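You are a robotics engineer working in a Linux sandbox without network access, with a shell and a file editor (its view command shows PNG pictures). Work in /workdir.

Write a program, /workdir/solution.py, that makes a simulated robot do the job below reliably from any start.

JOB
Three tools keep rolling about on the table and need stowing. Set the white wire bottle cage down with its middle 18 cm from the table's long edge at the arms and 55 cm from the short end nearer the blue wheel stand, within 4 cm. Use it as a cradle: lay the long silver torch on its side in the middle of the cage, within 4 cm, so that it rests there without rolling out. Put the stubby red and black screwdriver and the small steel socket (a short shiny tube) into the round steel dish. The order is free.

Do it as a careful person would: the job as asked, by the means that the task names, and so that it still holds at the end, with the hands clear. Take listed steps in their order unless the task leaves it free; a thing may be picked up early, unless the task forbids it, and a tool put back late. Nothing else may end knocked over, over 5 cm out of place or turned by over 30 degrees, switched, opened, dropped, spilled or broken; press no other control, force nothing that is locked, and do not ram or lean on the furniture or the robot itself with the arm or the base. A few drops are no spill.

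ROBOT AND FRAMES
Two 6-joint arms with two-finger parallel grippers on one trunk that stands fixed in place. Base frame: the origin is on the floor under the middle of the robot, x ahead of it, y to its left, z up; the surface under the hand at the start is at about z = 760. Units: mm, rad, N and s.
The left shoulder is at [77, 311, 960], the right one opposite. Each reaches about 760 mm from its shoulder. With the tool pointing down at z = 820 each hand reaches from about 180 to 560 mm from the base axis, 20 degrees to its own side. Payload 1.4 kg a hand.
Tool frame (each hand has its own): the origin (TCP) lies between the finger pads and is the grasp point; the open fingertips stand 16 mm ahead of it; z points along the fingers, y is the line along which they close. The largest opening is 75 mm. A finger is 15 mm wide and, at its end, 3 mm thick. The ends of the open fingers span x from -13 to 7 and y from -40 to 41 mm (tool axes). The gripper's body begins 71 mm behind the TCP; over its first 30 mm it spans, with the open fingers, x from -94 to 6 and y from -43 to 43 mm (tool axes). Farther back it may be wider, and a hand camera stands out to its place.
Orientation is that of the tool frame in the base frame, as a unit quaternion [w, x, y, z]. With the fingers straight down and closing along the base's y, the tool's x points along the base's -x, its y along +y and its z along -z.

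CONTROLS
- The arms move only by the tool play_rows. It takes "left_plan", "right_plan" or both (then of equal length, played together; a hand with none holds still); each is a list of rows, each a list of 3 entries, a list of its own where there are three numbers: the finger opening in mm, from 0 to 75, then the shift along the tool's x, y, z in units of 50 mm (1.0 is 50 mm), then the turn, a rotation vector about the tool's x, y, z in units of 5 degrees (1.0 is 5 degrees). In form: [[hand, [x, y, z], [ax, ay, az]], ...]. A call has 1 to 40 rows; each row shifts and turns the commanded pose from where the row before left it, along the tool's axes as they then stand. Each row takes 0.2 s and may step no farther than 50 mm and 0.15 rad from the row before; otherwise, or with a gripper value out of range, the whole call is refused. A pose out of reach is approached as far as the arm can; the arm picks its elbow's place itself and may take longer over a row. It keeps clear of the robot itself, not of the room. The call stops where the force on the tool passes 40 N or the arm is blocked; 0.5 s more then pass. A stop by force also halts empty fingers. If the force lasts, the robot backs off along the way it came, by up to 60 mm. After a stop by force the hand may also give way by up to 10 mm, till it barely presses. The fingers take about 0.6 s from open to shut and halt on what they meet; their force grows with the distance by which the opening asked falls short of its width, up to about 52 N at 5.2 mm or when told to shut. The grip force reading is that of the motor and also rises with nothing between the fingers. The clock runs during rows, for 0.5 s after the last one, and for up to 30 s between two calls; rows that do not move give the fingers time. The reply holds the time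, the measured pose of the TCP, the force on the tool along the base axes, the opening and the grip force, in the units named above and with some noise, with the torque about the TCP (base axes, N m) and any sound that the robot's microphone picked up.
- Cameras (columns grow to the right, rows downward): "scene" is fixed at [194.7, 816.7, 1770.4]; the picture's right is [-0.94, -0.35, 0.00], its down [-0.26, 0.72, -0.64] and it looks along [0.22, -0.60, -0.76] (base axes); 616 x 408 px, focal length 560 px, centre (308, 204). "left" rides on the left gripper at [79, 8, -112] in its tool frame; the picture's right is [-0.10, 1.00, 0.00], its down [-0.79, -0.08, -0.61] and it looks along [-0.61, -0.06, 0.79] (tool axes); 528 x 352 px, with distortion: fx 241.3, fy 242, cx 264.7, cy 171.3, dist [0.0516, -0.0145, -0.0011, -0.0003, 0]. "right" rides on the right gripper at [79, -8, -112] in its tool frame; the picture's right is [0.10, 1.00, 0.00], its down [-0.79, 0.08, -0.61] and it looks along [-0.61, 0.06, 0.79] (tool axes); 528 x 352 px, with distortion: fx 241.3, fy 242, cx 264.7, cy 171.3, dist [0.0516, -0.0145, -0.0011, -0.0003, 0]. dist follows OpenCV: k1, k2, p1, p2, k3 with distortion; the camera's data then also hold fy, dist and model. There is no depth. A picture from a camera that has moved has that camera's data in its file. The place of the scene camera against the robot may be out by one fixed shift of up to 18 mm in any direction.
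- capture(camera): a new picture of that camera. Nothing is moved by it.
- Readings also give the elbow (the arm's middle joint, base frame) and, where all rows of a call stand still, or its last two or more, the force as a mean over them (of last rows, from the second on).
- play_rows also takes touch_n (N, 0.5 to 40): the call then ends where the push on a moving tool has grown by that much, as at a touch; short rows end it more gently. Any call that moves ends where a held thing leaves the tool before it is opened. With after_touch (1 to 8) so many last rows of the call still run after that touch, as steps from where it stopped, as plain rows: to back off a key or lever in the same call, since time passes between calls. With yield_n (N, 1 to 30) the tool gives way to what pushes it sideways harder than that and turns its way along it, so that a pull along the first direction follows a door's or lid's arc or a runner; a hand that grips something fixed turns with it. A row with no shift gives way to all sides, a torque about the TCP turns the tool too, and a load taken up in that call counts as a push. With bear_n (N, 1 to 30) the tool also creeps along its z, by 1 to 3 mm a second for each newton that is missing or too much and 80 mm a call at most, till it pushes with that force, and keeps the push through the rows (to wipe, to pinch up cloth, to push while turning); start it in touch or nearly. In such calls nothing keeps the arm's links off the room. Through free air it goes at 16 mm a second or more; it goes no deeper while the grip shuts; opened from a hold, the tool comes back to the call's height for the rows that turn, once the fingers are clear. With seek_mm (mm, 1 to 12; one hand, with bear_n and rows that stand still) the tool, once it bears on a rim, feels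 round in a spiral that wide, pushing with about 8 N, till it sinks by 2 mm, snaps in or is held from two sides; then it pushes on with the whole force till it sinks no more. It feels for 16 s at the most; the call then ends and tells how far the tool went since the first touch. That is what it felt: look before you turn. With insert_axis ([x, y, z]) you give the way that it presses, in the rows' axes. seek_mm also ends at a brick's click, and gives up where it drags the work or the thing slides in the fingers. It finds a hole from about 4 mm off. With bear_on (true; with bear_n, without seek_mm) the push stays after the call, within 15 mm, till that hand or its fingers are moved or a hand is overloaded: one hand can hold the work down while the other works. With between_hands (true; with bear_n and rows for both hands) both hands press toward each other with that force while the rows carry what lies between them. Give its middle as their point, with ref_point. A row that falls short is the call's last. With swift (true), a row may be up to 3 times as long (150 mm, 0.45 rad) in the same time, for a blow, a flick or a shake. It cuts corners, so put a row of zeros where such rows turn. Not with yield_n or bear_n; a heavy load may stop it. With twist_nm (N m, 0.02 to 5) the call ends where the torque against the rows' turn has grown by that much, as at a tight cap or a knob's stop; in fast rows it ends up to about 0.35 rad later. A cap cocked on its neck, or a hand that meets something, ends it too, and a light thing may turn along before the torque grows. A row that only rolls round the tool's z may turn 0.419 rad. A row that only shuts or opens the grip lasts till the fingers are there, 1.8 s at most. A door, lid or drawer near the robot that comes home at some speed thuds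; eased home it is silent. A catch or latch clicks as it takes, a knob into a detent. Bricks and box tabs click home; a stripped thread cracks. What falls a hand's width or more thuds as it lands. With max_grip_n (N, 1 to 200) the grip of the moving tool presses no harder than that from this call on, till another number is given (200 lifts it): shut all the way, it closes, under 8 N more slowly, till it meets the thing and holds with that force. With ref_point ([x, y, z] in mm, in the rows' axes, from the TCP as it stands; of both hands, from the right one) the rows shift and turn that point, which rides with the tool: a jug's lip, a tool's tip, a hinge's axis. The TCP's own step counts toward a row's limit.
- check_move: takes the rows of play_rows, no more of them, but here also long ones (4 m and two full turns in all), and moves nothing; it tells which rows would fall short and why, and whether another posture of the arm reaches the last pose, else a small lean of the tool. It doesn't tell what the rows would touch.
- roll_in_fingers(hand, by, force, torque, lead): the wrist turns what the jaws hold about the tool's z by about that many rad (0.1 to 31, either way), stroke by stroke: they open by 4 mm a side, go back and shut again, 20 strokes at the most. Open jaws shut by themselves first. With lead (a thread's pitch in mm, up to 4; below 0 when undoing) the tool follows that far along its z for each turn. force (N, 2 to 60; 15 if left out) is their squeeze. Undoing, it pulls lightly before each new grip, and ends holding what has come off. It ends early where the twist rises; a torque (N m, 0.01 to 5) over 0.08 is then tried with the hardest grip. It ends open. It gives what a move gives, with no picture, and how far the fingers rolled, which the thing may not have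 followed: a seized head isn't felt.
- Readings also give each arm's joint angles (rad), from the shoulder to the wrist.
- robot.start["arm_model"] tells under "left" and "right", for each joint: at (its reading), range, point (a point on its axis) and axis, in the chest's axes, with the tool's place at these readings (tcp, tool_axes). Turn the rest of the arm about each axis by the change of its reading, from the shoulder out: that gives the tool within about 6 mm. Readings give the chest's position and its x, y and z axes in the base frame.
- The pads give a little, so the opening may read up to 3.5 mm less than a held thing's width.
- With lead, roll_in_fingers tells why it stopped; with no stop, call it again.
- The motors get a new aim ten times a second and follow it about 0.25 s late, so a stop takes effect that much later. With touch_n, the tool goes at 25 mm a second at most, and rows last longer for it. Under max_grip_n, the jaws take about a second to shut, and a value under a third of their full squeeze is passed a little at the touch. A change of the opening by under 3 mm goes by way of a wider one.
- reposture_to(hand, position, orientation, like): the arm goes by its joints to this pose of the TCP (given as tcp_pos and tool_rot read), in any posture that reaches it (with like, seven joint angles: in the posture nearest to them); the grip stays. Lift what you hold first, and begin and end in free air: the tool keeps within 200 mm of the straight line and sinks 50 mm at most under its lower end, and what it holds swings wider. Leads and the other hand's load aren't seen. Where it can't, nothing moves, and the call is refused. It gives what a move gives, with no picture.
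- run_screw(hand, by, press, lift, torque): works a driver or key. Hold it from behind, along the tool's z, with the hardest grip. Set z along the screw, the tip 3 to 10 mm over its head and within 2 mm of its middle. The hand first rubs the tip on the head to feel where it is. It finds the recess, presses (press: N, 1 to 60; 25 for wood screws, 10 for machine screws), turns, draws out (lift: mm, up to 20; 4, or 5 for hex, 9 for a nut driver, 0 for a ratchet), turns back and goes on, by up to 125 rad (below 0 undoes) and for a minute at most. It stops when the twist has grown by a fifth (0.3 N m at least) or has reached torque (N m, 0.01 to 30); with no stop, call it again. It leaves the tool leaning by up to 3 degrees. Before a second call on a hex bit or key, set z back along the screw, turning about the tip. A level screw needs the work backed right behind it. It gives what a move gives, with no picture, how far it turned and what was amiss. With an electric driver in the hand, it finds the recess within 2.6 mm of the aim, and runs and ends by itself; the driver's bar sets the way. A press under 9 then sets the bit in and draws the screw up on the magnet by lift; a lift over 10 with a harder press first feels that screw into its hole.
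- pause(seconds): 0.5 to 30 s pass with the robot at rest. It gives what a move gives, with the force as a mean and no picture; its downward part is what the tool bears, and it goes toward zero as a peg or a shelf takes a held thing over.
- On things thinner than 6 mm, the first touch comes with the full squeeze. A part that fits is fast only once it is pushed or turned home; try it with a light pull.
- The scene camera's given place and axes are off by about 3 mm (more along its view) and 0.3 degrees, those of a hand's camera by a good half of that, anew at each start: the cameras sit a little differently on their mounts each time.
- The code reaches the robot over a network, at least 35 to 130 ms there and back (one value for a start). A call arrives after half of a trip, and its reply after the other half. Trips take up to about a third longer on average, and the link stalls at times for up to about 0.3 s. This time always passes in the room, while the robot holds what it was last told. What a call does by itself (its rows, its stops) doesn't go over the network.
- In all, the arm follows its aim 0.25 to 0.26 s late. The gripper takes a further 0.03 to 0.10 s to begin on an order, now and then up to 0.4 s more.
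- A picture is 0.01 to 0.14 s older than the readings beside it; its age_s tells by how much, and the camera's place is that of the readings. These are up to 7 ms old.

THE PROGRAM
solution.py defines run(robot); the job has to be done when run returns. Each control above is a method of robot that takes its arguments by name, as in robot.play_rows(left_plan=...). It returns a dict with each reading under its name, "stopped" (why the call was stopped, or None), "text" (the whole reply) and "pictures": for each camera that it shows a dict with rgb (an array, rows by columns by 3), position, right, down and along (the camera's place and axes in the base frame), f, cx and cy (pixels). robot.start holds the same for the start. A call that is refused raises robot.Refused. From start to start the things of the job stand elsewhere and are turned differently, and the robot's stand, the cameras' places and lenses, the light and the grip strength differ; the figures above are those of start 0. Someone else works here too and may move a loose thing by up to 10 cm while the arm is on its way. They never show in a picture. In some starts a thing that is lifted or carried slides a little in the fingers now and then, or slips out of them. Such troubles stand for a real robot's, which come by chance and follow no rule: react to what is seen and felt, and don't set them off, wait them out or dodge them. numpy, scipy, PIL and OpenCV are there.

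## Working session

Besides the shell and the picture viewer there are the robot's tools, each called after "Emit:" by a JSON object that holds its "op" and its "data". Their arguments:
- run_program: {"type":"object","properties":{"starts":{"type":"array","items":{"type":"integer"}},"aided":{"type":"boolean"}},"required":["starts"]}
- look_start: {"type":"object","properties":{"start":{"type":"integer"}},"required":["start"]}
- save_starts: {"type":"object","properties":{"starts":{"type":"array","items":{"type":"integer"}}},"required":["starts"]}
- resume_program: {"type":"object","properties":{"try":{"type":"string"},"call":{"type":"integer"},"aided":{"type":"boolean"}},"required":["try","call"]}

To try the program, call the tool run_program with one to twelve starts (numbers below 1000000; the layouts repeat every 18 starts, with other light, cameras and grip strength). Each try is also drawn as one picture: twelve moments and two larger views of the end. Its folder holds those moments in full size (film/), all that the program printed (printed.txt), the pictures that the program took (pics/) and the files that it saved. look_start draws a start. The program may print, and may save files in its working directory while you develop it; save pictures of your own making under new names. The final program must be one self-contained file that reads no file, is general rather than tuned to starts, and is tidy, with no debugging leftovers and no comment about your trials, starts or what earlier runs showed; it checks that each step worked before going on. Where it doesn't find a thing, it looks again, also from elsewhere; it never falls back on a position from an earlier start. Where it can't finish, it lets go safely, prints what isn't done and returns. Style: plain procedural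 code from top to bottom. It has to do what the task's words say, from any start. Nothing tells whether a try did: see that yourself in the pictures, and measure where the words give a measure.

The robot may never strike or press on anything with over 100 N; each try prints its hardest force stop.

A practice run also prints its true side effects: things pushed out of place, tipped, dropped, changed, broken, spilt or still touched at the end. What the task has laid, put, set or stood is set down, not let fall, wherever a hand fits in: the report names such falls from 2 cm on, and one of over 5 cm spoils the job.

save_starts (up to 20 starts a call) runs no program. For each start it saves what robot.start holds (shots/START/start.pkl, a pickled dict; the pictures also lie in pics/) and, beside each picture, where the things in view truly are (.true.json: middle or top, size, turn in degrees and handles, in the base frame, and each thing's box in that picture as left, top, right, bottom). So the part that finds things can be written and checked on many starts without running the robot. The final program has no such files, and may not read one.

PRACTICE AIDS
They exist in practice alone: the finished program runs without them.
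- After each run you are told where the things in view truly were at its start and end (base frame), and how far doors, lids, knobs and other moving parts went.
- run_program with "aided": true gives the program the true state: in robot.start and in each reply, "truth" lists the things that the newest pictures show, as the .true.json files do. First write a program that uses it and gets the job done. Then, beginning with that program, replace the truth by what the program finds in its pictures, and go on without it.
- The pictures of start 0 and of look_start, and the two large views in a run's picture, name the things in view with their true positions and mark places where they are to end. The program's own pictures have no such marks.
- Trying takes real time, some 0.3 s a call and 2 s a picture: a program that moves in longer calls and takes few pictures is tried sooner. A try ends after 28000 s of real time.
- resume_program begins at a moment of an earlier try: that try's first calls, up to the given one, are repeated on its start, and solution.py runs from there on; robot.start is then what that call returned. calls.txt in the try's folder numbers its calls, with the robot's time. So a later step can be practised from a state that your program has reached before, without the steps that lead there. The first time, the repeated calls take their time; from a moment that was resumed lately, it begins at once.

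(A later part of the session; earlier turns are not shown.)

```bash
cd /workdir; cat src/d_map.py src/e_body.py src/f_shapes.py
```

```text
# ---------------------------------------------------------------- self-calibration on the wood grain
#
# The joints read some degrees off and the scene camera stands off its given place. Matching the
# grain of the table top between pictures tells where each picture was truly taken from.

GRAIN_CORNER, GRAIN_SIZE, GRAIN_STEP = np.array([40.0, -680.0]), (540, 850), 2.0
PATCH = 12
JOINT_DOUBT = np.radians([0.15, 0.3, 0.4, 3.0, 3.0, 6.0])
JOINT_PLAY = np.radians([0.2, 0.25, 0.3, 0.4, 0.4, 0.4])
MOUNT_DOUBT = 1.5
SCENE_DOUBT = np.array([12.0, 12.0, 12.0, 0.006, 0.006, 0.006])


def camera_pose(view, error, mount_shift):
    """Pose of a camera, given the errors of its arm's joints or of its own place and turn."""
    if view["camera"] == "scene":
        return view["given"][0] + error[:3], turn(error[3:], 1.0) @ view["given"][1]
    tool = forward(view["camera"], view["joints"] + error)
    return compose(tool, shifted(STATE["mount"][view["camera"]], mount_shift))


def wood_grain(view):
    """Top view of the grain at even contrast, and the mask of the bare wood."""
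    grid = level_grid(GRAIN_CORNER, GRAIN_SIZE, GRAIN_STEP)
    pixels = project(view, grid)
    height = view["pose"][0][2] - TABLE_Z
    distance = np.linalg.norm(grid - view["pose"][0], axis=-1)
    light = np.log(view["grey"] + 10)
    light = sample(blur(light, 0.9) if height < 300 else light, pixels)
    wood = (sample(view["free"], pixels) > 0.99) & (distance < 3.2 * height) & (inside_table(grid) > -10)
    if wood.sum() < 2000:
        return None, None
    wood &= light > np.percentile(light[wood], 70) - 0.6
    wood = cv2.erode(wood.astype(np.float32), disc(3))

    def mean(image, sigma):
        return blur(image * wood, sigma) / (blur(wood, sigma) + 1e-3)

    grain = (mean(light, 0.8) - mean(light, 4.0)) * wood
    return grain / np.sqrt(mean(grain ** 2, 6.0) + 0.004 ** 2), wood > 0


def match_grain(view, other, reach):
    """Rays to the same spots of the table in two views, or None."""
    share = cv2.blur((view["wood"] & other["wood"]).astype(np.float32), (2 * PATCH + 1,) * 2)
    spots = np.argwhere(share[PATCH:-PATCH:9, PATCH:-PATCH:9] > 0.65) * 9 + PATCH
    padded = np.pad(other["grain"], reach)
    pairs = []
    for y, x in spots[::len(spots) // 250 + 1]:
        patch = view["grain"][y - PATCH:y + PATCH + 1, x - PATCH:x + PATCH + 1]
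        area = padded[y - PATCH:y + PATCH + 2 * reach + 1, x - PATCH:x + PATCH + 2 * reach + 1]
        fit = cv2.matchTemplate(area, patch, cv2.TM_CCORR) / ((patch ** 2).sum() + 100)
        _, peak, _, (i, j) = cv2.minMaxLoc(fit)
        if peak > 0.33 and 0 < i < 2 * reach and 0 < j < 2 * reach:
            di = (fit[j, i + 1] - fit[j, i - 1]) / (4 * peak - 2 * fit[j, i + 1] - 2 * fit[j, i - 1] + 1e-6)
            dj = (fit[j + 1, i] - fit[j - 1, i]) / (4 * peak - 2 * fit[j + 1, i] - 2 * fit[j - 1, i] + 1e-6)
            pairs.append((x, y, x + i + di - reach, y + j + dj - reach))
    if len(pairs) < 15:
        return None
    pairs = np.array(pairs)
    agree = cv2.findHomography(pairs[:, :2], pairs[:, 2:], cv2.RANSAC, 0.9)[1].ravel() > 0
    if agree.sum() < max(15, 0.3 * len(pairs)):
        return None
    pairs = pairs[agree][::agree.sum() // 70 + 1]
    found = []
    for v, cells in ((view, pairs[:, :2]), (other, pairs[:, 2:])):
        points = np.c_[GRAIN_CORNER + GRAIN_STEP * cells, np.full(len(cells), TABLE_Z)]
        found.append(carry(inverse(v["grain pose"]), points))
    return found


def link_view(index, reach):
    """Match a view with the scene picture and with the hand pictures that overlap it most."""
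    views = STATE["views"]
    view = views[index]
    STATE["links"] = [link for link in STATE["links"] if link[0] != index]
    shared = [(view["wood"] & other["wood"]).sum() for other in views[1:index]]
    for k in [0] + list(np.argsort(shared)[::-1][:3] + 1):
        found = match_grain(view, views[k], reach)
        if found:
            STATE["links"].append((index, k, *found))


def adjust(rounds=3):
    """Least squares for the errors of all views, of both arms' joints and of the cameras' mounts."""
    views, count = STATE["views"], 6 * len(STATE["views"])
    first = {"left": count, "right": count + 9}
    x = np.concatenate([v["error"] for v in views] + [STATE["bias"]["left"], STATE["bias"]["right"]])
    prior = np.diag(1 / np.r_[SCENE_DOUBT, np.tile(JOINT_PLAY, len(views) - 1),
                              np.tile(np.r_[JOINT_DOUBT, [MOUNT_DOUBT] * 3], 2)])
    columns = [np.r_[0:6, 0:3]]
    for k, view in enumerate(views[1:], 1):
        at = first[view["camera"]]
        prior[6 * k:6 * k + 6, at:at + 6] = -np.diag(1 / JOINT_PLAY)
        columns.append(np.r_[6 * k:6 * k + 6, at + 6:at + 9])
    nudges = np.vstack([np.zeros(9), np.eye(9) * 1e-5])
    for _ in range(rounds):
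        poses = [[camera_pose(v, (x[c] + n)[:6], (x[c] + n)[6:]) for n in nudges] for v, c in zip(views, columns)]
        normal, slope = prior.T @ prior, prior.T @ (prior @ x)
        for a, b, rays_a, rays_b in STATE["links"]:
            hits_a = np.array([on_table(p, rays_a).ravel() for p in poses[a]])
            hits_b = np.array([on_table(p, rays_b).ravel() for p in poses[b]])
            miss = hits_a[0] - hits_b[0]
            doubt = 2.0 if b == 0 else np.repeat(np.hypot(rays_a[:, 2], rays_b[:, 2]), 2) / 350
            weight = 1 / (doubt ** 2 + miss ** 2 / (1 + np.median(miss ** 2)))
            change = np.vstack([hits_a[1:] - hits_a[0], hits_b[0] - hits_b[1:]]) / 1e-5
            both = np.r_[columns[a], columns[b]]
            np.add.at(normal, np.ix_(both, both), (change * weight) @ change.T)
            np.add.at(slope, both, (change * weight) @ miss)
        x = x - np.linalg.solve(normal, slope)
    for hand in SIDE:
        STATE["bias"][hand] = x[first[hand]:first[hand] + 9]
    for view, c in zip(views, columns):
        view["error"] = x[c][:6]
        view["pose"] = camera_pose(view, x[c][:6], x[c][6:])


def lay_grain(view):
    view["grain"], view["wood"] = wood_grain(view)
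    view["grain pose"] = view["pose"]
    return view["grain"] is not None


def calibrate_with(view):
    """Tie a hand picture to the earlier ones and renew what is known of that arm's errors."""
    if lay_grain(view):
        STATE["views"].append(view)
        for reach in (32, 10):
            link_view(len(STATE["views"]) - 1, reach)
            adjust()
            drift = np.linalg.norm(rotvec(view["pose"][1] @ view["grain pose"][1].T))
            if drift < 0.015 or not lay_grain(view):
                break
        if view["grain"] is None:
            STATE["views"].pop()
            STATE["links"] = [link for link in STATE["links"] if link[0] < len(STATE["views"])]
    STATE["offset"][view["camera"]] = view["error"]


def make_view(camera, picture):
    axes = np.array([picture["right"], picture["down"], picture["along"]], float).T
    view = {"camera": camera, "rgb": np.asarray(picture["rgb"])}
    view["given"] = np.array(picture["position"], float), Rotation.from_matrix(axes).as_matrix()
    view.update(STATE["lens"].setdefault(camera, lens(picture)))
    view["grey"] = view["rgb"].astype(np.float32).mean(2)
    if camera == "scene":
        view["error"] = STATE["views"][0]["error"] if STATE["views"] else np.zeros(6)
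        view["pose"] = camera_pose(view, view["error"], None)
    else:
        STATE["mount"].setdefault(camera, compose(inverse(read_pose(camera)), view["given"]))
        view["joints"] = solve_joints(camera, compose(view["given"], inverse(STATE["mount"][camera])))
        if view["joints"] is None:
            view["joints"] = read_joints(camera)
        view["error"] = STATE["bias"][camera][:6]
        view["pose"] = camera_pose(view, view["error"], STATE["bias"][camera][6:])
    view["clear"] = unhidden(view)
    view["free"] = view["clear"] * masked(view, [carry(tool_pose(hand), part) for hand in SIDE for part in load_solids(hand)])
    return view


def masked(view, solids):
    """Mask of what some convex solids leave in view."""
    free = np.ones(view["shape"], np.float32)
    for solid in solids:
        ahead = solid[carry(inverse(view["pose"]), solid)[:, 2] > 20]
        if len(ahead) > len(solid) / 2:
            cv2.fillConvexPoly(free, cv2.convexHull(project(view, ahead).astype(np.int32)), 0)
    return cv2.erode(free, disc(3), borderValue=0)


def own_solids(opening):
    """What a hand's camera sees of that hand."""
    return hand_solids(opening)[:3]


def load_solids(hand):
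    """Slices of the solid thing that a hand holds, in its tool's axes."""
    load = STATE["load"]
    if not load or load["hand"] != hand or load["name"] not in PROFILE:
        return []
    points = carry(load["grip"], SKIN[load["name"]] * [1.05, 1.15, 1.15])
    return [points[k:k + 24] for k in range(0, len(points) - 12, 12)]


def unhidden(view):
    """Mask of what the robot's own hands and arms leave in view."""
    solids = []
    for hand in SIDE:
        if hand == view["camera"]:
            tool = compose(view["pose"], inverse(STATE["mount"][hand]))
            solids += [carry(tool, part) for part in own_solids(finger_gap(hand))]
        else:
            solids += [carry(tool_pose(hand), part) for part in hand_solids(finger_gap(hand))]
            solids += arm_solids(hand, true_joints(hand))
    return masked(view, solids)


def look(camera):
    view = make_view(camera, STATE["robot"].capture(camera=camera)["pictures"][camera])
    if camera in SIDE:
        calibrate_with(view)
    return view


# ---------------------------------------------------------------- the robot's body

FINGER_Z = np.array([-71.0, -53.0, -45.0, -36.0, -25.0, -12.0, 0.0, 16.0])
FINGER_BACK = np.array([-94.0, -94.0, -94.0, -64.0, -46.0, -32.0, -20.0, -7.0])
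FINGER_THICK = np.array([25.0, 23.5, 20.0, 16.5, 12.0, 6.8, 4.8, 3.0])
FINGER_FRONT = 7.0
PALM = np.array([[-94.0, -46.0, -101.0], [7.0, 46.0, -58.0]])
MOTOR = np.array([[-78.0, -34.0, -215.0], [-10.0, 34.0, -101.0]])
CAMERA_ARM = np.array([[-10.0, -24.0, -146.0], [106.0, 24.0, -104.0]])
BEAM = np.array([[-95.0, -430.0, 806.0], [172.0, 430.0, 880.0]])
MAST = np.array([[-95.0, -45.0, 0.0], [0.0, 45.0, 2000.0]])


def read_pose(hand):
    reading = STATE["reading"]
    return (np.array(reading[hand + "_tcp_pos"], float),
            Rotation.from_quat(np.roll(reading[hand + "_tool_rot"], -1)).as_matrix())


def read_joints(hand):
    return np.delete(STATE["reading"][hand + "_joint angles"], 2)


def true_joints(hand):
    return read_joints(hand) + STATE["offset"][hand]


def tool_pose(hand):
    return forward(hand, true_joints(hand))


def finger_gap(hand):
    return STATE["reading"][hand + "_finger_gap"]


def box_corners(box):
    return np.array([[x, y, z] for x in box[:, 0] for y in box[:, 1] for z in box[:, 2]])


def box_distance(points, box):
    beyond = np.maximum(box[0] - points, points - box[1])
    return np.linalg.norm(np.maximum(beyond, 0), axis=-1) + np.minimum(beyond.max(-1), 0)


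def hand_solids(opening):
    """Corner points of the two fingers, the palm, the motor and the camera, in tool axes."""
    front, inner = np.full(len(FINGER_Z), FINGER_FRONT), np.full(len(FINGER_Z), opening / 2)
    finger = np.vstack([np.c_[x, y, FINGER_Z] for x in (front, FINGER_BACK) for y in (inner, inner + FINGER_THICK)])
    return [finger, finger * [1, -1, 1], box_corners(PALM), box_corners(MOTOR), box_corners(CAMERA_ARM)]


def arm_solids(hand, q):
    joints, cube = arm_points(hand, q), box_corners(np.array([[-42.0] * 3, [42.0] * 3]))
    return [np.vstack([a + cube, b + cube]) for a, b in zip(joints, joints[1:])]


def arm_balls(hand, q):
    """The arm's links as rows of (x, y, z, radius)."""
    joints = arm_points(hand, q)
    points = np.vstack([np.linspace(a, b, 5) for a, b in zip(joints, joints[1:])])
    return np.c_[points, np.full(len(points), 52.0)]


def hand_distance(points, opening):
    """Distance of points, in tool axes, from the hand."""
    x, y, z = points[:, 0], np.abs(points[:, 1]) - opening / 2, points[:, 2]
    beyond = np.c_[np.maximum(x - FINGER_FRONT, 0.7 * (np.interp(z, FINGER_Z, FINGER_BACK) - x)),
                   np.maximum(-y, 0.93 * (y - np.interp(z, FINGER_Z, FINGER_THICK))),
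                   np.maximum(z - FINGER_Z[-1], FINGER_Z[0] - z)]
    finger = np.linalg.norm(np.maximum(beyond, 0), axis=1) + np.minimum(beyond.max(1), 0)
    return np.min([finger] + [box_distance(points, box) for box in (PALM, MOTOR, CAMERA_ARM)], axis=0)



# ---------------------------------------------------------------- the things
#
# The torch, the screwdriver and the socket have their own x along their axis, with the origin in
# the middle. The cage and the dish have theirs on the table under their middle, with z up.

WIRE = 2.5
CAGE_WING = np.array([[-33, 6, 5], [-53, 11.7, 5], [-59.5, 25.6, 14], [-60.6, 37.8, 31.5], [-51.4, 40, 47],
                      [-30, 38.4, 56], [6, 35.8, 62], [41, 33.2, 65.5], [58, 35.4, 62], [69.3, 38.8, 43],
                      [71.5, 31, 21], [62, 14, 5.5], [39, 6, 3], [3, 6, 3], [-30, 6, 4]])
CAGE_TOE = np.array([[-45, 8, 4], [-57, 9, 4], [-67, 8, 14], [-71, 7, 27], [-71, 2, 42.0]])
DISH_FLOOR, DISH_FLOOR_RADIUS, DISH_RIM, DISH_RIM_RADIUS = 14.0, 62.0, 42.0, 73.5
PROFILE = {"torch": np.array([[-83.5, 14.5], [18, 14.5], [40, 22], [83.5, 22]]),
           "screwdriver": np.array([[-47, 6], [-44, 13], [-39, 17], [-20, 16.5], [-5, 13], [5, 13], [7, 2.7], [47, 2.7]]),
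           "socket": np.array([[-14, 9.0], [14, 9]])}
RESTS = {"cage": [(np.zeros(3), np.eye(3))],
         "dish": [(np.zeros(3), np.eye(3))],
         "torch": [(19.6 * Z, turn(Y, -0.061))],
         "screwdriver": [(16.5 * Z, np.eye(3))],
         "socket": [(14 * Z, turn(Y, -np.pi / 2)), (9 * Z, np.eye(3))]}


def bent_wire(knots, step):
    """Points and directions along a wire and along its mirror image in y."""
    length = np.r_[0, np.cumsum(np.linalg.norm(np.diff(knots, axis=0), axis=1))]
    curve, at = CubicSpline(length, knots), np.linspace(0, length[-1], int(length[-1] / step))
    return [np.vstack([part, part * [1, -1, 1]]) for part in (curve(at), curve(at, 1))]


def cage_wires(step):
    return [np.vstack(parts) for parts in zip(bent_wire(CAGE_WING, step), bent_wire(CAGE_TOE, step))]


def circle(radius, count):
    angles = np.arange(count) * 2 * np.pi / count
    return radius * np.c_[np.cos(angles), np.sin(angles), np.zeros(count)]


def skin(name):
    """Points on a thing's surface; on the cage, along the middle of its wires."""
    if name == "cage":
        return cage_wires(4.0)[0]
    if name == "dish":
        wall = np.linspace([DISH_FLOOR_RADIUS, DISH_FLOOR], [DISH_RIM_RADIUS, DISH_RIM], 3)
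        return np.vstack([circle(radius, 90) + height * Z for radius, height in wall])
    along, radius = PROFILE[name].T
    return np.vstack([np.roll(circle(np.interp(x, along, radius), 12), 1, axis=1) + x * X
                      for x in np.linspace(along[0], along[-1], int(np.ptp(along) / 6) + 1)])


SKIN = {name: skin(name) for name in RESTS}


def resting(name, x, y, yaw, rest=0, floor=0.0):
    return shifted(compose(lying(x, y, yaw), RESTS[name][rest]), floor * Z)


def stands_upright(pose):
    return abs(pose[1][2, 0]) > 0.7


def holds(name, pose):
    """Where a thing may be pinched: a point, the line through it that the fingers close on, how far
    ahead of the TCP that line is to lie, the width there, and a cost for a long lever."""
    if name == "cage":
        return [(carry(pose, np.array([x, side * (36.2 - 0.07 * x), 61 + 0.135 * x])),
                 pose[1] @ unit(np.array([1, -0.07 * side, 0.135])), 3.0, 2 * WIRE, 0.0)
                for x in (-12, 12) for side in (1, -1)]
    places = {"torch": [(-28.0, 6.0, 29.0, 0.0), (66.0, 2.0, 44.0, 0.1), (75.0, 2.0, 44.0, 0.4)],
              "screwdriver": [(-26.0, 5.0, 34.0, 0.0)],
              "socket": [(0.0, 7.0 if stands_upright(pose) else 10.0, 18.0, 0.0)]}[name]
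    return [(pose[0] + at * pose[1][:, 0], pose[1][:, 0], *rest) for at, *rest in places]
```

```bash
cd /workdir; cat src/g_plan.py src/h_move.py
```

```text
# ---------------------------------------------------------------- clearance and planning

CLUTTER_FROM, CLUTTER_HEIGHT = 300.0, 45.0
PARKED = np.array([-0.6, 0.05, 1.65, 1.44, np.pi / 2, 0.0])
STAND_OFF = 90.0
FINGER_PLAY = (30.0, 19.0, 10.0)
HOVER = {"cage": 35.0, "torch": 75.0, "screwdriver": 45.0, "socket": 45.0}
BODY_SKIN = np.vstack([np.stack(np.meshgrid(*[np.linspace(a, b, int((b - a) / 25) + 2) for a, b in box.T]), -1)
                       .reshape(-1, 3) for box in (PALM, MOTOR, CAMERA_ARM)])


def other(hand):
    return "left" if hand == "right" else "right"


def joint_room(hand, q):
    """How far the nearest joint is from its limit; a nearly straight elbow counts as one."""
    if q is None:
        return -1.0
    read = q - STATE["offset"][hand]
    return min((read - JOINT_LOW).min(), (JOINT_HIGH - read).min(), read[2] - FOREARM_BEND - 0.25)


def scenery(things):
    """The things' surfaces as one cloud of points."""
    return np.vstack([carry(pose, SKIN[name]) for name, pose in things.items()] + [-1000 * Z])


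def known_things(*without):
    return {name: pose for name, pose in STATE["things"].items() if name not in without}


def in_dish(point):
    dish = STATE["things"].get("dish")
    return dish is not None and np.linalg.norm((point - dish[0])[:2]) < DISH_FLOOR_RADIUS


def gaps(hand, q, opening, points, rival):
    """Free space round the hand: above the table, to the things, to the robot and to the clutter."""
    tool = forward(hand, q)
    body = carry(tool, BODY_SKIN)
    fingers = carry(tool, np.vstack(hand_solids(opening)[:2]))
    both, arm = np.vstack([body, fingers]), arm_balls(hand, q)[5:]
    local = carry(inverse(tool), points[np.linalg.norm(points - tool[0] + 50 * tool[1][:, 2], axis=1) < 190])
    robot = min(box_distance(both, BEAM).min(), box_distance(both, MAST).min(),
                (box_distance(arm[:, :3], BEAM) - arm[:, 3]).min(),
                (box_distance(arm[:, :3], MAST) - arm[:, 3]).min(),
                rival.query(np.vstack([both[::4], arm[:, :3]]))[0].min() - 90)
    corner, _, inward = STATE["table"]
    clutter = np.maximum(CLUTTER_FROM - (body[:, :2] - corner) @ inward, body[:, 2] - TABLE_Z - CLUTTER_HEIGHT)
    return np.array([min(fingers[:, 2].min() - DISH_FLOOR * in_dish(tool[0]), body[:, 2].min() - 12) - TABLE_Z,
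                     hand_distance(local, opening).min() - WIRE if len(local) else 100.0, robot, clutter.min()])


def arm_tree(hand, q):
    return cKDTree(np.vstack([arm_balls(hand, q)[:, :3], carry(forward(hand, q), BODY_SKIN[::6])]))


PARKED_ARM = {hand: arm_tree(hand, PARKED) for hand in SIDE}


def load_gaps(name, pose, tree):
    """Free space round a thing: above the table, to the other things and to the robot."""
    points = carry(pose, SKIN[name])
    return np.array([points[:, 2].min() - TABLE_Z, tree.query(points[::2], distance_upper_bound=80)[0].min(),
                     box_distance(points, BEAM).min()]).clip(max=80)


def backed_off(tool, distance):
    return shifted(tool, -distance * tool[1][:, 2])


def posture_cost(hand, tool, rise):
    """How awkward it is to work at a pose and to come and go there; infinite out of reach."""
    room = joint_room(hand, solve_joints(hand, tool))
    if room > 0.06:
        room = min([room] + [joint_room(hand, solve_joints(hand, pose)) + 0.03
                             for pose in (backed_off(tool, STAND_OFF), shifted(tool, rise * Z))])
    if room < 0.06:
        return np.inf
    return np.arccos(-tool[1][2, 2].clip(-1, 1)) ** 2 + 2 * tool[1][2, 1] ** 2 + 8 * max(0.35 - room, 0) ** 2


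def crowding_cost(hand, way, opening, points):
    """How tight it is for the hand along a row of poses; infinite where it would touch."""
    least = np.full(4, np.inf)
    for tool in way:
        q = solve_joints(hand, tool)
        if q is None:
            return np.inf
        least = np.minimum(least, gaps(hand, q, opening, points, PARKED_ARM[other(hand)]))
        if (least < [1.0, 0.0, 6.0, 0.0]).any():
            return np.inf
    return np.sum([0.4, 3.0, 1.0, 0.5] * np.maximum(1 - least / [5.0, 13.0, 25.0, 20.0], 0) ** 2)


def grasps(name, pose):
    """Tool poses that pinch a thing, each with the width held and the cost of that hold."""
    for point, line, ahead, width, cost in holds(name, pose):
        across = unit(np.cross(line, Z if abs(line[2]) < 0.7 else X))
        for roll in np.radians(np.arange(0, 360, 12)):
            y = turn(line, roll) @ across
            for pitch in np.radians(np.arange(-60, 61, 10)):
                z = turn(y, pitch) @ unit(y * y[2] - Z + 1e-9)
                if z[2] < -0.4 and abs(y[2]) < 0.9:
                    yield (point - ahead * z, np.c_[np.cross(y, z), y, z]), width, cost


def tool_poses(name, goal, grip):
    """Tool poses that bring a held thing to its goal. A round thing may be spun about its axis."""
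    if name not in PROFILE:
        return [compose(goal, inverse(grip))]
    axis, poses = goal[1][:, 0], []
    if stands_upright(goal):
        return [compose((goal[0], turn(axis, a) @ goal[1]), inverse(grip)) for a in np.radians(np.arange(0, 360, 30))]
    closing = compose(goal, inverse(grip))[1][:, 1]
    for across in (unit(np.cross(Z, axis)), unit(np.cross(axis, Z))):
        spin = np.arctan2(np.cross(closing, across) @ axis, closing @ across)
        for lean in (0.0, -0.15, 0.15, -0.3, 0.3):
            poses.append(compose((goal[0], turn(axis, spin + lean) @ goal[1]), inverse(grip)))
    return [pose for pose in poses if pose[1][2, 2] < -0.4]


def best_opening(pick, tool, others):
    """The cost of lifting or lowering a thing at a pose and of coming or going with open fingers,
    and the opening that suits the place best."""
    hand, width = pick["hand"], pick["width"]
    holding_cost = crowding_cost(hand, [shifted(tool, rise * Z) for rise in (12, 25, 40)], width, others)
    points = np.vstack([others, carry(compose(tool, pick["grip"]), SKIN[pick["name"]])])
    way, best = [backed_off(tool, back) for back in (0, 12, 25, 45, STAND_OFF)], (np.inf, width + FINGER_PLAY[-1])
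    for play in FINGER_PLAY:
        if best[0] > 0.1 and holding_cost < np.inf:
            best = min(best, (crowding_cost(hand, way, width + play, points), width + play))
    return max(best[0], holding_cost), best[1]


def pick_options(name):
    """All ways to grasp a thing, the cheapest first."""
    pose, others, options = STATE["things"][name], scenery(known_things(name)), []
    for tool, width, lever in grasps(name, pose):
        for hand in SIDE:
            pick = {"name": name, "hand": hand, "tool": tool, "grip": compose(inverse(tool), pose), "width": width}
            cost = lever + posture_cost(hand, tool, HOVER[name] / 2)
            if cost < np.inf:
                crowding, opening = best_opening(pick, tool, others)
                if crowding < np.inf:
                    options.append({**pick, "opening": opening, "cost": cost + crowding})
    return sorted(options, key=lambda option: option["cost"])


def best_place(pick, goals, others, bound=np.inf):
    """The cheapest way under the bound to set a grasped thing down at one of the goals, which are
    pairs of cost and pose: (cost, tool pose, opening), or None."""
    name, best = pick["name"], None
    options = [(cost + posture_cost(pick["hand"], tool, HOVER[name]), tool)
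               for cost, goal in goals if cost < bound for tool in tool_poses(name, goal, pick["grip"])]
    for cost, tool in sorted(options, key=lambda option: option[0]):
        if cost >= bound:
            break
        crowding, opening = best_opening(pick, tool, others)
        if cost + crowding < bound:
            bound, best = cost + crowding, (cost + crowding, tool, opening)
    return best


def best_move(picks, goals, others, patience=40):
    """The cheapest pick that also lets the thing be set down: (whole cost, pick), or None."""
    best, floor = None, min([cost for cost, _ in goals] + [np.inf])
    for pick in picks:
        bound = best[0] if best else np.inf
        if pick["cost"] + floor >= bound or patience == 0:
            break
        place = best_place(pick, goals, others, bound - pick["cost"])
        if place:
            best = pick["cost"] + place[0], pick
        patience -= best is not None
    return best


# ---------------------------------------------------------------- where the things are to go

TORCH_IN_CAGE = np.array([23.0, 0.0, 25.0]), turn(Y, -0.04)
NO_TORCH_WAY = 6.0


def cage_goal():
    return table_point(GOAL_FROM_END, GOAL_FROM_EDGE)


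def torch_goals(cage):
    return [(0.0, compose(cage, TORCH_IN_CAGE))]


def torch_move(cage, picks):
    return best_move(picks, torch_goals(cage), scenery({**known_things("torch"), "cage": cage}), 25)


def cage_goals():
    """The cage at its place, turned so that the torch can be laid in afterwards."""
    others = cKDTree(scenery(known_things("cage")))
    picks = pick_options("torch") if "torch" in STATE["things"] else []
    goals = []
    for yaw in np.radians(np.arange(0, 360, 12)):
        spots = []
        for shift in np.vstack([np.zeros(3), circle(20.0, 6)]):
            cage = lying(*(cage_goal() + shift[:2]), yaw)
            gap = load_gaps("cage", cage, others)[1]
            if gap > 6:
                spots.append((np.linalg.norm(shift) / 20 + 3 * max(1 - gap / 30, 0) ** 2, cage))
        if spots:
            cost, cage = min(spots, key=lambda spot: spot[0])
            move = torch_move(cage, picks)
            goals.append((cost + (min(move[0], NO_TORCH_WAY - 1) if move else NO_TORCH_WAY), cage))
    return goals


def dish_goals(name, upright):
    """Places on the dish's floor, clear of its wall and of what lies in it."""
    middle, others = STATE["things"]["dish"][0], cKDTree(scenery(known_things(name)))
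    if name == "screwdriver":
        poses = [resting(name, *(middle + turn(Z, yaw) @ [5, side, 0])[:2], yaw, 0, DISH_FLOOR)
                 for yaw in np.radians(np.arange(0, 360, 20)) for side in (-13, 13)]
    elif upright:
        poses = [resting(name, *(middle + shift)[:2], 0, 0, DISH_FLOOR) for shift in circle(29.0, 10)]
    else:
        poses = [resting(name, *(middle + shift)[:2], yaw, 1, DISH_FLOOR)
                 for shift in circle(29.0, 6) for yaw in np.radians(np.arange(0, 360, 45))]
    spaces = [load_gaps(name, pose, others)[1] for pose in poses]
    return [(2 * max(1 - gap / 16, 0) ** 2, pose) for gap, pose in zip(spaces, poses) if gap > 3]


def goals_of(name, pick=None):
    if name == "cage":
        return cage_goals()
    if name == "torch":
        return torch_goals(STATE["things"]["cage"])
    return dish_goals(name, stands_upright(compose(pick["tool"], pick["grip"]) if pick else STATE["things"][name]))


# ---------------------------------------------------------------- moving

FRICTION = np.array([0.004, 0.008, 0.006, 0.006, 0.003, 0.005])


class Mishap(Exception):
    """A step has not gone as planned."""


def pose_gap(a, b):
    return np.linalg.norm(a[0] - b[0]), np.linalg.norm(rotvec(a[1].T @ b[1]))


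def between(a, b, share):
    return a[0] + share * (b[0] - a[0]), a[1] @ turn(rotvec(a[1].T @ b[1]), share)


def capped(vector, length):
    return vector * min(1, length / (np.linalg.norm(vector) + 1e-9))


def send(hand, path, lead=1.0):
    """Play rows through joint angles as the arm reads them; tells why the arm stopped, if it did.
    The soft arm trails its aim, so the aim keeps its present lead, within bounds, and a joint that
    turns back is driven through its friction."""
    start, slack, aims = read_joints(hand), STATE["slack"][hand], [STATE["aim"][hand]]
    now = forward(hand, start)
    ahead = capped(aims[0][0] - now[0], 16 * lead), turn(capped(rotvec(aims[0][1] @ now[1].T), 0.06 * lead), 1.0)
    taken = np.zeros(6)
    for before, q in zip([start] + list(path), path):
        taken = np.where(np.abs(q - before) > 0.002, np.sign(q - before) * FRICTION - slack, taken)
        pose = forward(hand, q + taken)
        last, aim = aims[-1], (pose[0] + ahead[0], ahead[1] @ pose[1])
        count = int(np.max(np.divide(pose_gap(last, aim), [48, 0.145]))) + 1
        aims += [between(last, aim, k / count) for k in range(1, count + 1)]
    steps = [compose(inverse(a), b) for a, b in zip(aims, aims[1:])]
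    rows = [[float(STATE["opening"][hand]), (shift / 50).tolist(), (np.degrees(rotvec(rot)) / 5).tolist()]
            for shift, rot in steps]
    for first in range(0, len(rows), 40):
        try:
            STATE["reading"] = STATE["robot"].play_rows(**{hand + "_plan": rows[first:first + 40]})
        except STATE["robot"].Refused as refusal:
            raise Mishap(f"a move was refused: {refusal}")
        if STATE["reading"]["stopped"]:
            STATE["aim"][hand], STATE["slack"][hand] = read_pose(hand), np.zeros(6)
            return STATE["reading"]["stopped"]
        STATE["aim"][hand] = aims[min(first + 40, len(rows))]
    STATE["slack"][hand] = np.clip(slack + taken + path[-1] - read_joints(hand), -FRICTION, FRICTION)
    return None


def glide(hand, tool, step=20.0):
    """Move the tool in a straight line."""
    start = tool_pose(hand)
    shift, angle = pose_gap(start, tool)
    count = int(max(shift / step, angle / 0.08)) + 1
    path = [solve_joints(hand, between(start, tool, k / count)) for k in range(1, count + 1)]
    if any(q is None for q in path):
        raise Mishap("a pose is out of reach")
    return send(hand, np.array(path) - STATE["offset"][hand])


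def reach(hand, tool, step=20.0):
    """Move straight to a pose and take up what friction leaves of the way; tells how far off the tool stays."""
    for _ in range(4):
        stop = glide(hand, tool, step)
        shift, angle = pose_gap(tool_pose(hand), tool)
        if stop or (shift < 1.6 and angle < 0.016):
            break
    return shift


def set_fingers(hand, opening):
    if opening != STATE["opening"][hand]:
        STATE["opening"][hand] = opening
        send(hand, [read_joints(hand)] * 2)


def joint_path(hand, start, end, bow, step):
    """Joint angles from start to end, bowed out in the middle and eased at both ends."""
    count = 2
    while True:
        time = np.arange(count + 1) / count
        share = time - 0.5 * np.sin(2 * np.pi * time) / (2 * np.pi)
        path = start + np.outer(share, end - start) + np.outer(np.sin(np.pi * time), bow)
        poses = [forward(hand, q) for q in path]
        shift, angle = np.max([pose_gap(a, b) for a, b in zip(poses, poses[1:])], axis=0)
        excess = max(shift / step, angle / (step * 0.0033))
        if excess <= 1:
            return path
        count = int(count * excess) + 1


def route(hand, end, load):
    """A path to the joint angles that keeps clear of everything, or that comes no nearer than its ends."""
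    start, rival = true_joints(hand), arm_tree(other(hand), true_joints(other(hand)))
    points = scenery(known_things(load and load["name"]))
    tree, opening = cKDTree(points), max(finger_gap(hand), STATE["opening"][hand])

    def room(q):
        found = np.r_[gaps(hand, q, opening, points, rival), 100 * joint_room(hand, q)]
        return np.r_[found, load_gaps(load["name"], compose(forward(hand, q), load["grip"]), tree)] if load else found

    wanted = [20, 14, 15, 20, 3, 22, 14, 12] if load else [80, 25, 20, 30, 3]
    needed = np.minimum(wanted, np.minimum(room(start), room(end)) - 2)
    chance = np.random.default_rng(0)
    lifts = [np.array([0, -a, b * a, (1 - b) * a, 0, 0]) for a in (0, 0.05, 0.1, 0.16, 0.24, 0.35) for b in (0, 0.6, -0.6)]
    bows = lifts[2:] + [lifts[k % len(lifts)] + chance.normal(0, 0.05 + k / 400, 6) for k in range(200)]
    for bow in bows:
        path = joint_path(hand, start, end, bow, 26.0 if load else 36.0)
        if all((room(q) >= needed).all() for q in path[1:-1]):
            return path[1:]
    raise Mishap("no clear way")


def travel(hand, end, load=None):
    """Go through free air to the given joint angles."""
    if end is None:
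        raise Mishap("a pose is out of reach")
    if not load:
        STATE["opening"][hand] = 75.0
    stop = send(hand, route(hand, end, load) - STATE["offset"][hand])
    if stop:
        raise Mishap(f"stopped on the way: {stop}")


def park(hand):
    if np.abs(true_joints(hand) - PARKED).max() > 0.2:
        travel(hand, PARKED)


def vantage(points, near=None, shun=(), distances=(220.0, 280.0, 360.0)):
    """The hand and the joint angles for a good look at some points, from another side than the shunned
    places. With near, a hand and its joint angles, that hand looks from a like posture."""
    load, middle, options = STATE["load"], points.mean(0), []
    for hand in [near[0]] if near else SIDE:
        mount, like = STATE["mount"][hand], near[1] if near else true_joints(hand)
        eye = {**STATE["lens"][hand], "pose": mount}
        free = masked(eye, own_solids(finger_gap(hand) if load else 75.0) + load_solids(hand))
        radial = heading(middle - arm_root(hand))
        turns = [turn(Z, radial + swing) @ turn(Y, lean) @ DOWN
                 for swing in np.radians(np.arange(-100, 101, 20)) for lean in np.radians(np.arange(-40, 31, 10))]
        for rot in turns + [forward(hand, like)[1]]:
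            for sight in ([0, -0.35, 1], [0, -0.15, 1], [-0.55, -0.35, 1], [0.55, -0.35, 1]):
                way = rot @ mount[1] @ unit(np.array(sight))
                for distance in distances:
                    tool = middle - distance * way - rot @ mount[0], rot
                    q = solve_joints(hand, tool)
                    if joint_room(hand, q) > 0.12:
                        seen = sample(free, project(eye, carry(inverse(tool), points))[None]).mean()
                        alike = sum(max(way @ unit(middle - place) - 0.8, 0) for place in shun)
                        options.append((6 * (1 - seen) + 3 * (np.arccos(-way[2]) - 0.35) ** 2 + distance / 150
                                        + 0.4 * abs(sight[0]) + (0.7 if near else 0.2) * np.abs(q - like).max()
                                        + 15 * alike, hand, q))
    cloud = scenery(STATE["things"])
    for _, hand, q in sorted(options, key=lambda option: option[0]):
        if (gaps(hand, q, 75.0, cloud, PARKED_ARM[other(hand)]) > [60, 25, 20, 30]).all():
            if not load or (load_gaps(load["name"], compose(forward(hand, q), load["grip"]), cKDTree(cloud)) > 20).all():
                return hand, q
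    raise Mishap("no place to look from")
```

```bash
cd /workdir; cat src/k_jobs.py devsrc/*.py dev.py mkdata.py show.py calls.py build.sh; ls runs
```

```text
# ---------------------------------------------------------------- the steps of the job

def line_up(name):
    """Bring a hand before a thing, and look and plan anew till the plan fits what is seen."""
    for _ in range(4):
        goals = goals_of(name)
        move = best_move(pick_options(name), goals, scenery(known_things(name)))
        if not move:
            raise Mishap(f"no way to move the {name}")
        pick, hand = move[1], move[1]["hand"]
        park(other(hand))
        travel(hand, solve_joints(hand, backed_off(pick["tool"], STAND_OFF)))
        if name not in observe(hand):
            raise Mishap(f"the {name} is not where it was")
        tool = compose(STATE["things"][name], inverse(pick["grip"]))
        shift, angle = pose_gap(tool, pick["tool"])
        if shift < 15 and angle < 0.15 and posture_cost(hand, tool, HOVER[name] / 2) < np.inf:
            crowding, opening = best_opening(pick, tool, scenery(known_things(name)))
            if crowding < pick["cost"] + 1:
                return {**pick, "tool": tool, "opening": opening}, goals
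    raise Mishap(f"could not line up with the {name}")


def holding(pick):
    return -5.0 < finger_gap(pick["hand"]) - pick["width"] < 5.0 and finger_gap(pick["hand"]) > 0.8


def take(pick):
    name, hand, tool = pick["name"], pick["hand"], pick["tool"]
    STATE["opening"][hand] = pick["opening"]
    near = backed_off(tool, 50.0)
    glide(hand, near)
    settle(hand, near)
    if feel_way(hand, tool) > 4:
        raise Mishap(f"a finger met something on the way to the {name}")
    settle(hand, tool)
    set_fingers(hand, pick["width"] + 5)
    set_fingers(hand, 0.0)
    if not holding(pick):
        raise Mishap(f"the fingers did not close on the {name}")
    STATE["load"] = pick
    del STATE["things"][name]
    others = cKDTree(scenery(STATE["things"]))
    for rise in HOVER[name] * np.array([0.5, 0.8, 1.1]):
        if load_gaps(name, compose(shifted(tool, rise * Z), pick["grip"]), others)[1] > 16:
            break
    if glide(hand, shifted(tool, rise * Z), 10.0) or not holding(pick):
        raise Mishap(f"the {name} did not come up with the hand")


def way_in(name, tool, height):
    """The pose from which a thing is lowered; the torch's tail has to pass the cage's toe hook."""
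    aside = 10 * STATE["things"]["cage"][1][:, 0] if name == "torch" and "cage" in STATE["things"] else 0
    return shifted(tool, height * Z + aside)


def bring(pick, goals):
    """Carry the held thing over its goal, looking there at the goal and at how the thing is held."""
    name, hand, last = pick["name"], pick["hand"], None
    for _ in range(4):
        place = best_place(pick, goals, scenery(STATE["things"]))
        if not place:
            raise Mishap(f"no way to set the {name} down at its goal")
        if last and pose_gap(place[1], last)[0] < 25 and pose_gap(place[1], last)[1] < 0.3:
            return place
        last = place[1]
        travel(hand, solve_joints(hand, way_in(name, last, HOVER[name])), pick)
        if not holding(pick):
            raise Mishap(f"the {name} slipped out")
        observe(hand)
        goals = goals_of(name, pick)
    raise Mishap(f"could not line up with the goal of the {name}")


def set_down(pick, tool, opening):
    name, hand = pick["name"], pick["hand"]
    for height in (HOVER[name], 18.0):
        if glide(hand, way_in(name, tool, height), 10.0):
            raise Mishap(f"stopped while lowering the {name}")
        settle(hand, way_in(name, tool, height))
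    if feel_way(hand, tool) == 0:
        settle(hand, tool)
    if not holding(pick):
        raise Mishap(f"the {name} slipped out")
    let_go(hand, opening)


def let_go(hand, opening):
    """Open the fingers, draw them back and look at the outcome."""
    pick, tool = STATE["load"], tool_pose(hand)
    set_fingers(hand, opening)
    if pick:
        STATE["things"][pick["name"]], STATE["load"] = compose(tool, pick["grip"]), None
    glide(hand, backed_off(tool, 45.0), 10.0)
    glide(hand, backed_off(tool, STAND_OFF))
    set_fingers(hand, 75.0)
    observe(hand)


def stow(name):
    pick, goals = line_up(name)
    print(name, pick["hand"], inverse(pick["grip"])[0], pick["tool"][1][2], pick["cost"])
    take(pick)
    set_down(pick, *bring(pick, goals)[1:])


def begin(robot):
    STATE.update(robot=robot, reading=robot.start, views=[], links=[], mount={}, lens={}, things={}, load=None,
                 bias={hand: np.zeros(9) for hand in SIDE}, offset={hand: np.zeros(6) for hand in SIDE},
                 opening={hand: 75.0 for hand in SIDE}, slack={hand: np.zeros(6) for hand in SIDE})
    STATE["aim"] = {hand: read_pose(hand) for hand in SIDE}
    scene = make_view("scene", robot.start["pictures"]["scene"])
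    STATE["table"] = find_corners(scene)[0]
    lay_grain(scene)
    STATE["views"].append(scene)
    for hand in SIDE:
        calibrate_with(make_view(hand, robot.start["pictures"][hand]))


def inspect(points, **wishes):
    """Look at some points with a hand camera; tells which things were seen."""
    hand, q = vantage(points, **wishes)
    park(other(hand))
    travel(hand, q, STATE["load"])
    return observe(hand)


def patch_of_table(from_end, from_edge, radius):
    return np.r_[table_point(from_end, from_edge), TABLE_Z + 15] + np.vstack([circle(radius, 12), circle(radius / 2, 6)])


def survey():
    for hand in SIDE:
        park(hand)
    observe("scene")
    for from_end in (340, 560, 780, 980):
        inspect(patch_of_table(from_end, 130, 130), distances=(320.0, 400.0))
    STATE["table"] = find_corners(STATE["views"][0])[0]


def run(robot):
    begin(robot)
    survey()
    for name in ("cage", "torch", "screwdriver", "socket"):
        for _ in range(3):
            try:
                stow(name)
                break
            except Mishap as m:
                print(m)
                hand = min(SIDE, key=lambda h: tool_pose(h)[0][2])
                let_go(hand, 60.0)
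    for hand in SIDE:
        park(hand)
    observe("scene")


def run(robot):
    begin(robot)
    survey()
    for name in ("cage", "torch", "screwdriver", "socket", "dish"):
        pts = carry(STATE["things"][name], SKIN[name])[::5]
        inspect(pts)
        inspect(pts, shun=[STATE["views"][-1]["pose"][0]])
    for hand in SIDE:
        park(hand)
    observe("scene")


import pickle, time, traceback
LOG = []
_look, _send, _run = look, send, run
class _Spy:
    def __init__(self, robot):
        self.robot, self.start, self.Refused = robot, robot.start, robot.Refused
    def capture(self, **kw):
        r = self.robot.capture(**kw)
        STATE["truth"] = r.get("truth")
        LOG.append(("capture", kw["camera"], dict(r), {k: v for k, v in STATE["reading"].items() if k not in ("pictures", "truth")},
                    STATE["load"] and dict(STATE["load"]), dict(STATE["things"])))
        return r
    def __getattr__(self, name):
        def call(**kw):
            r = getattr(self.robot, name)(**kw)
            LOG.append((name, kw, {k: v for k, v in r.items() if k != "pictures"}))
            if r.get("stopped"): print("  t=%.0f stop:" % r["t"], r["stopped"], {k: v for k, v in kw.items() if "plan" not in k})
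            return r
        return call
def run(robot):
    np.set_printoptions(precision=1, suppress=True, linewidth=170)
    LOG.append(("start", dict(robot.start)))
    try:
        _run(_Spy(robot))
    except Exception:
        print(traceback.format_exc()[-900:])
    finally:
        pickle.dump(LOG, open("log.pkl", "wb"))


NAMES = {'cage':'bottle cage','torch':'torch','screwdriver':'stubby screwdriver','socket':'13 mm socket','dish':'steel parts dish'}
def observe(camera):
    look(camera)
    T = {t["name"]: t for t in STATE["truth"]}
    seen = []
    for k, n in NAMES.items():
        if n in T:
            t = T[n]
            if STATE["load"] and STATE["load"]["name"] == k:
                print("  held", k, t["centre"], t["yaw"], t["tilt"], t["foot_top_z"], "think", compose(tool_pose(camera), STATE["load"]["grip"])[0], "gap", finger_gap(camera))
                continue
            yaw = np.radians(t["yaw"]) if k != "socket" else 0.0
            STATE["things"][k] = resting(k, *t["centre"][:2], yaw, 0, max(0, t["foot_top_z"][0] - 760) if k in PROFILE else 0)
            seen.append(k)
    return seen
import glob,pickle,time,sys,json
for f in sorted(glob.glob('/workdir/src/*.py')): exec(compile(open(f).read(),f,'exec'))
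from montage import montage
from truth import load
np.set_printoptions(precision=2,suppress=True,linewidth=170)
NAMES={'cage':'bottle cage','torch':'torch','screwdriver':'stubby screwdriver','socket':'13 mm socket','dish':'steel parts dish'}
def true_table(t):
    a=np.radians(t['yaw']); u=np.array([np.cos(a),np.sin(a)]); n=np.array([-u[1],u[0]]); return np.array(t['top'][:2])-560*u-125*n,u,n
def true_things(T):
    out={}
    for k,n in NAMES.items():
        if n in T:
            t=T[n]; out[k]=resting(k,*t['centre'][:2],np.radians(t['yaw']),int(k=='socket' and t.get('tilt',0)>45),max(0,t['foot_top_z'][0]-760) if k in PROFILE else 0)
    return out
class Replay:
    Refused=Exception
    def __init__(s,start): s.start=start
KEEP=('rgb','pose','matrix','dist','shape','free','clear','grey','camera')
def replay(run,each=None):
    """views of a logged run as calibrated at the time, with truth and load"""
    L=pickle.load(open(f'/workdir/runs/{run}/log.pkl','rb')); begin(Replay(L[0][1])); out=[]
    for i,e in enumerate(L):
        if e[0]!='capture': continue
        STATE['reading']=e[3]; STATE['load']=e[4]; v=make_view(e[1],e[2]['pictures'][e[1]])
        if e[1] in SIDE: calibrate_with(v)
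        w={k:v[k] for k in KEEP}; w.update(truth={t['name']:t for t in e[2].get('truth') or []},load=e[4],things=e[5],tag=f'{run}:{i}',table=STATE['table'],live=v,tool=tool_pose(e[1]) if e[1] in SIDE else None)
        out.append(w)
        if each: each(w,v)
    for w in out:
        v=w.pop('live'); w['final']=v['pose'] if w['camera'] in SIDE else STATE['views'][0]['pose']
    return out
def start_views(s):
    d,T=load(s); begin(Replay(d)); out=[]
    for v in STATE['views']:
        w={k:v[k] for k in KEEP}; w.update(truth=T,load=None,things={},tag=f's{s}:{v["camera"]}',table=STATE['table'],final=v['pose'],tool=None); out.append(w)
    return out
from dev import *
import os
os.makedirs('data',exist_ok=True)
for run in sys.argv[1:]:
    V=replay(run) if '_' in run else start_views(int(run))
    for w in V:
        w['free']=w['free'].astype(np.uint8); w['clear']=w['clear'].astype(np.uint8); del w['grey']
    pickle.dump(V,open(f'data/{run}.pkl','wb'))
    T={}
    for w in V: T={**w['truth'],**T}
    tt=true_table(T['table front strip']); STATE['table']=find_corners(STATE['views'][0])[0]
    print(run,len(V),'links',len(STATE['links']),'goal err',cage_goal()-(tt[0]+550*tt[1]+180*tt[2]),'scene',STATE['views'][0]['error']*[1,1,1,1000,1000,1000],*[STATE['bias'][h]*[1000,1000,1000,1000,1000,1000,1,1,1]//1 for h in SIDE])
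"""show.py run out [first last]: montage of a run's captures"""
from dev import *
L=pickle.load(open(f'runs/{sys.argv[1]}/log.pkl','rb'))
ims=[]
for i,e in enumerate(L):
    if e[0]=='capture':
        im=np.ascontiguousarray(e[2]['pictures'][e[1]]['rgb'][:,:,::-1]); im=cv2.resize(im,(528,352)); cv2.putText(im,str(i),(5,20),0,0.7,(0,0,255),2); ims.append(im)
a,b=(int(sys.argv[3]),int(sys.argv[4])) if len(sys.argv)>3 else (0,99)
print(len(ims)); montage(ims[a:b],sys.argv[2],3 if len(ims[a:b])<=12 else 4,1.0 if len(ims[a:b])<=12 else 0.8)
from dev import *
L=pickle.load(open(f'runs/{sys.argv[1]}/log.pkl','rb'))
a,b=(int(sys.argv[2]),int(sys.argv[3])) if len(sys.argv)>2 else (0,999)
for i,e in enumerate(L):
    if not a<=i<=b: continue
    if e[0]=='capture':
        T={t['name']:t for t in e[2].get('truth') or []}
        print(i,'capture',e[1],[(k,T[n]['centre'],T[n]['yaw'],T[n]['tilt']) for k,n in NAMES.items() if n in T])
    elif e[0]=='play_rows':
        h='left' if 'left_plan' in e[1] else 'right'; r=e[2]
        print(i,h[0],len(e[1][h+'_plan']),'op',e[1][h+'_plan'][0][0],e[1].get('touch_n',''),'t',r['t'],r[h+'_tcp_pos'],'F',r[h+'_contact_force'],'gap',r[h+'_finger_gap'],r[h+'_gripper_force'],(r['stopped'] or '')[:60],r.get('sound',''))
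#!/bin/bash
# build.sh [extra dev files...]
cd /workdir; cat src/*.py "$@" > solution.py; python -c "import ast;ast.parse(open('solution.py').read())"; wc -l solution.py
002_start6
003_start6
004_start15
005_start0
009_start3
010_start0
010_start2
011_start18
012_start3
012_start41
012_start6
```

View /workdir/start0/pics/000_scene.png

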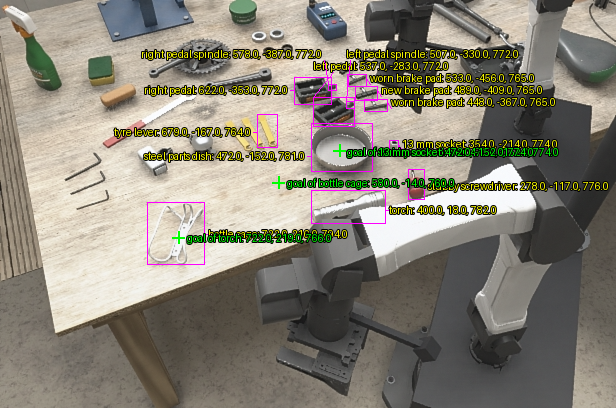

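```bash
cd /workdir; export OMP_NUM_THREADS=1; python show.py 012_start6 v/a.png 0 12; python show.py 012_start41 v/b.png 0 12; cat montage.py truth.py
```

```text
16
16
import sys, cv2, numpy as np
def montage(files, out, cols=3, scale=1.0):
    ims=[cv2.imread(f) if isinstance(f,str) else f for f in files]
    ims=[cv2.resize(i,None,fx=scale,fy=scale,interpolation=cv2.INTER_CUBIC if scale>1 else cv2.INTER_AREA) for i in ims]
    h=max(i.shape[0] for i in ims); w=max(i.shape[1] for i in ims)
    rows=(len(ims)+cols-1)//cols
    M=np.zeros((rows*h,cols*w,3),np.uint8)
    for k,i in enumerate(ims):
        M[(k//cols)*h:(k//cols)*h+i.shape[0],(k%cols)*w:(k%cols)*w+i.shape[1]]=i
    cv2.imwrite(out,M)
if __name__=='__main__':
    montage(sys.argv[4:],sys.argv[1],int(sys.argv[2]),float(sys.argv[3]))
import json, pickle, numpy as np
def load(s):
    d=pickle.load(open(f'shots/{s}/start.pkl','rb'))
    T={}
    for c in ['scene','left','right']:
        for t in json.load(open(f'shots/{s}/pics/000_{c}.true.json'))['things']:
            T.setdefault(t['name'],t)
    return d,T
```

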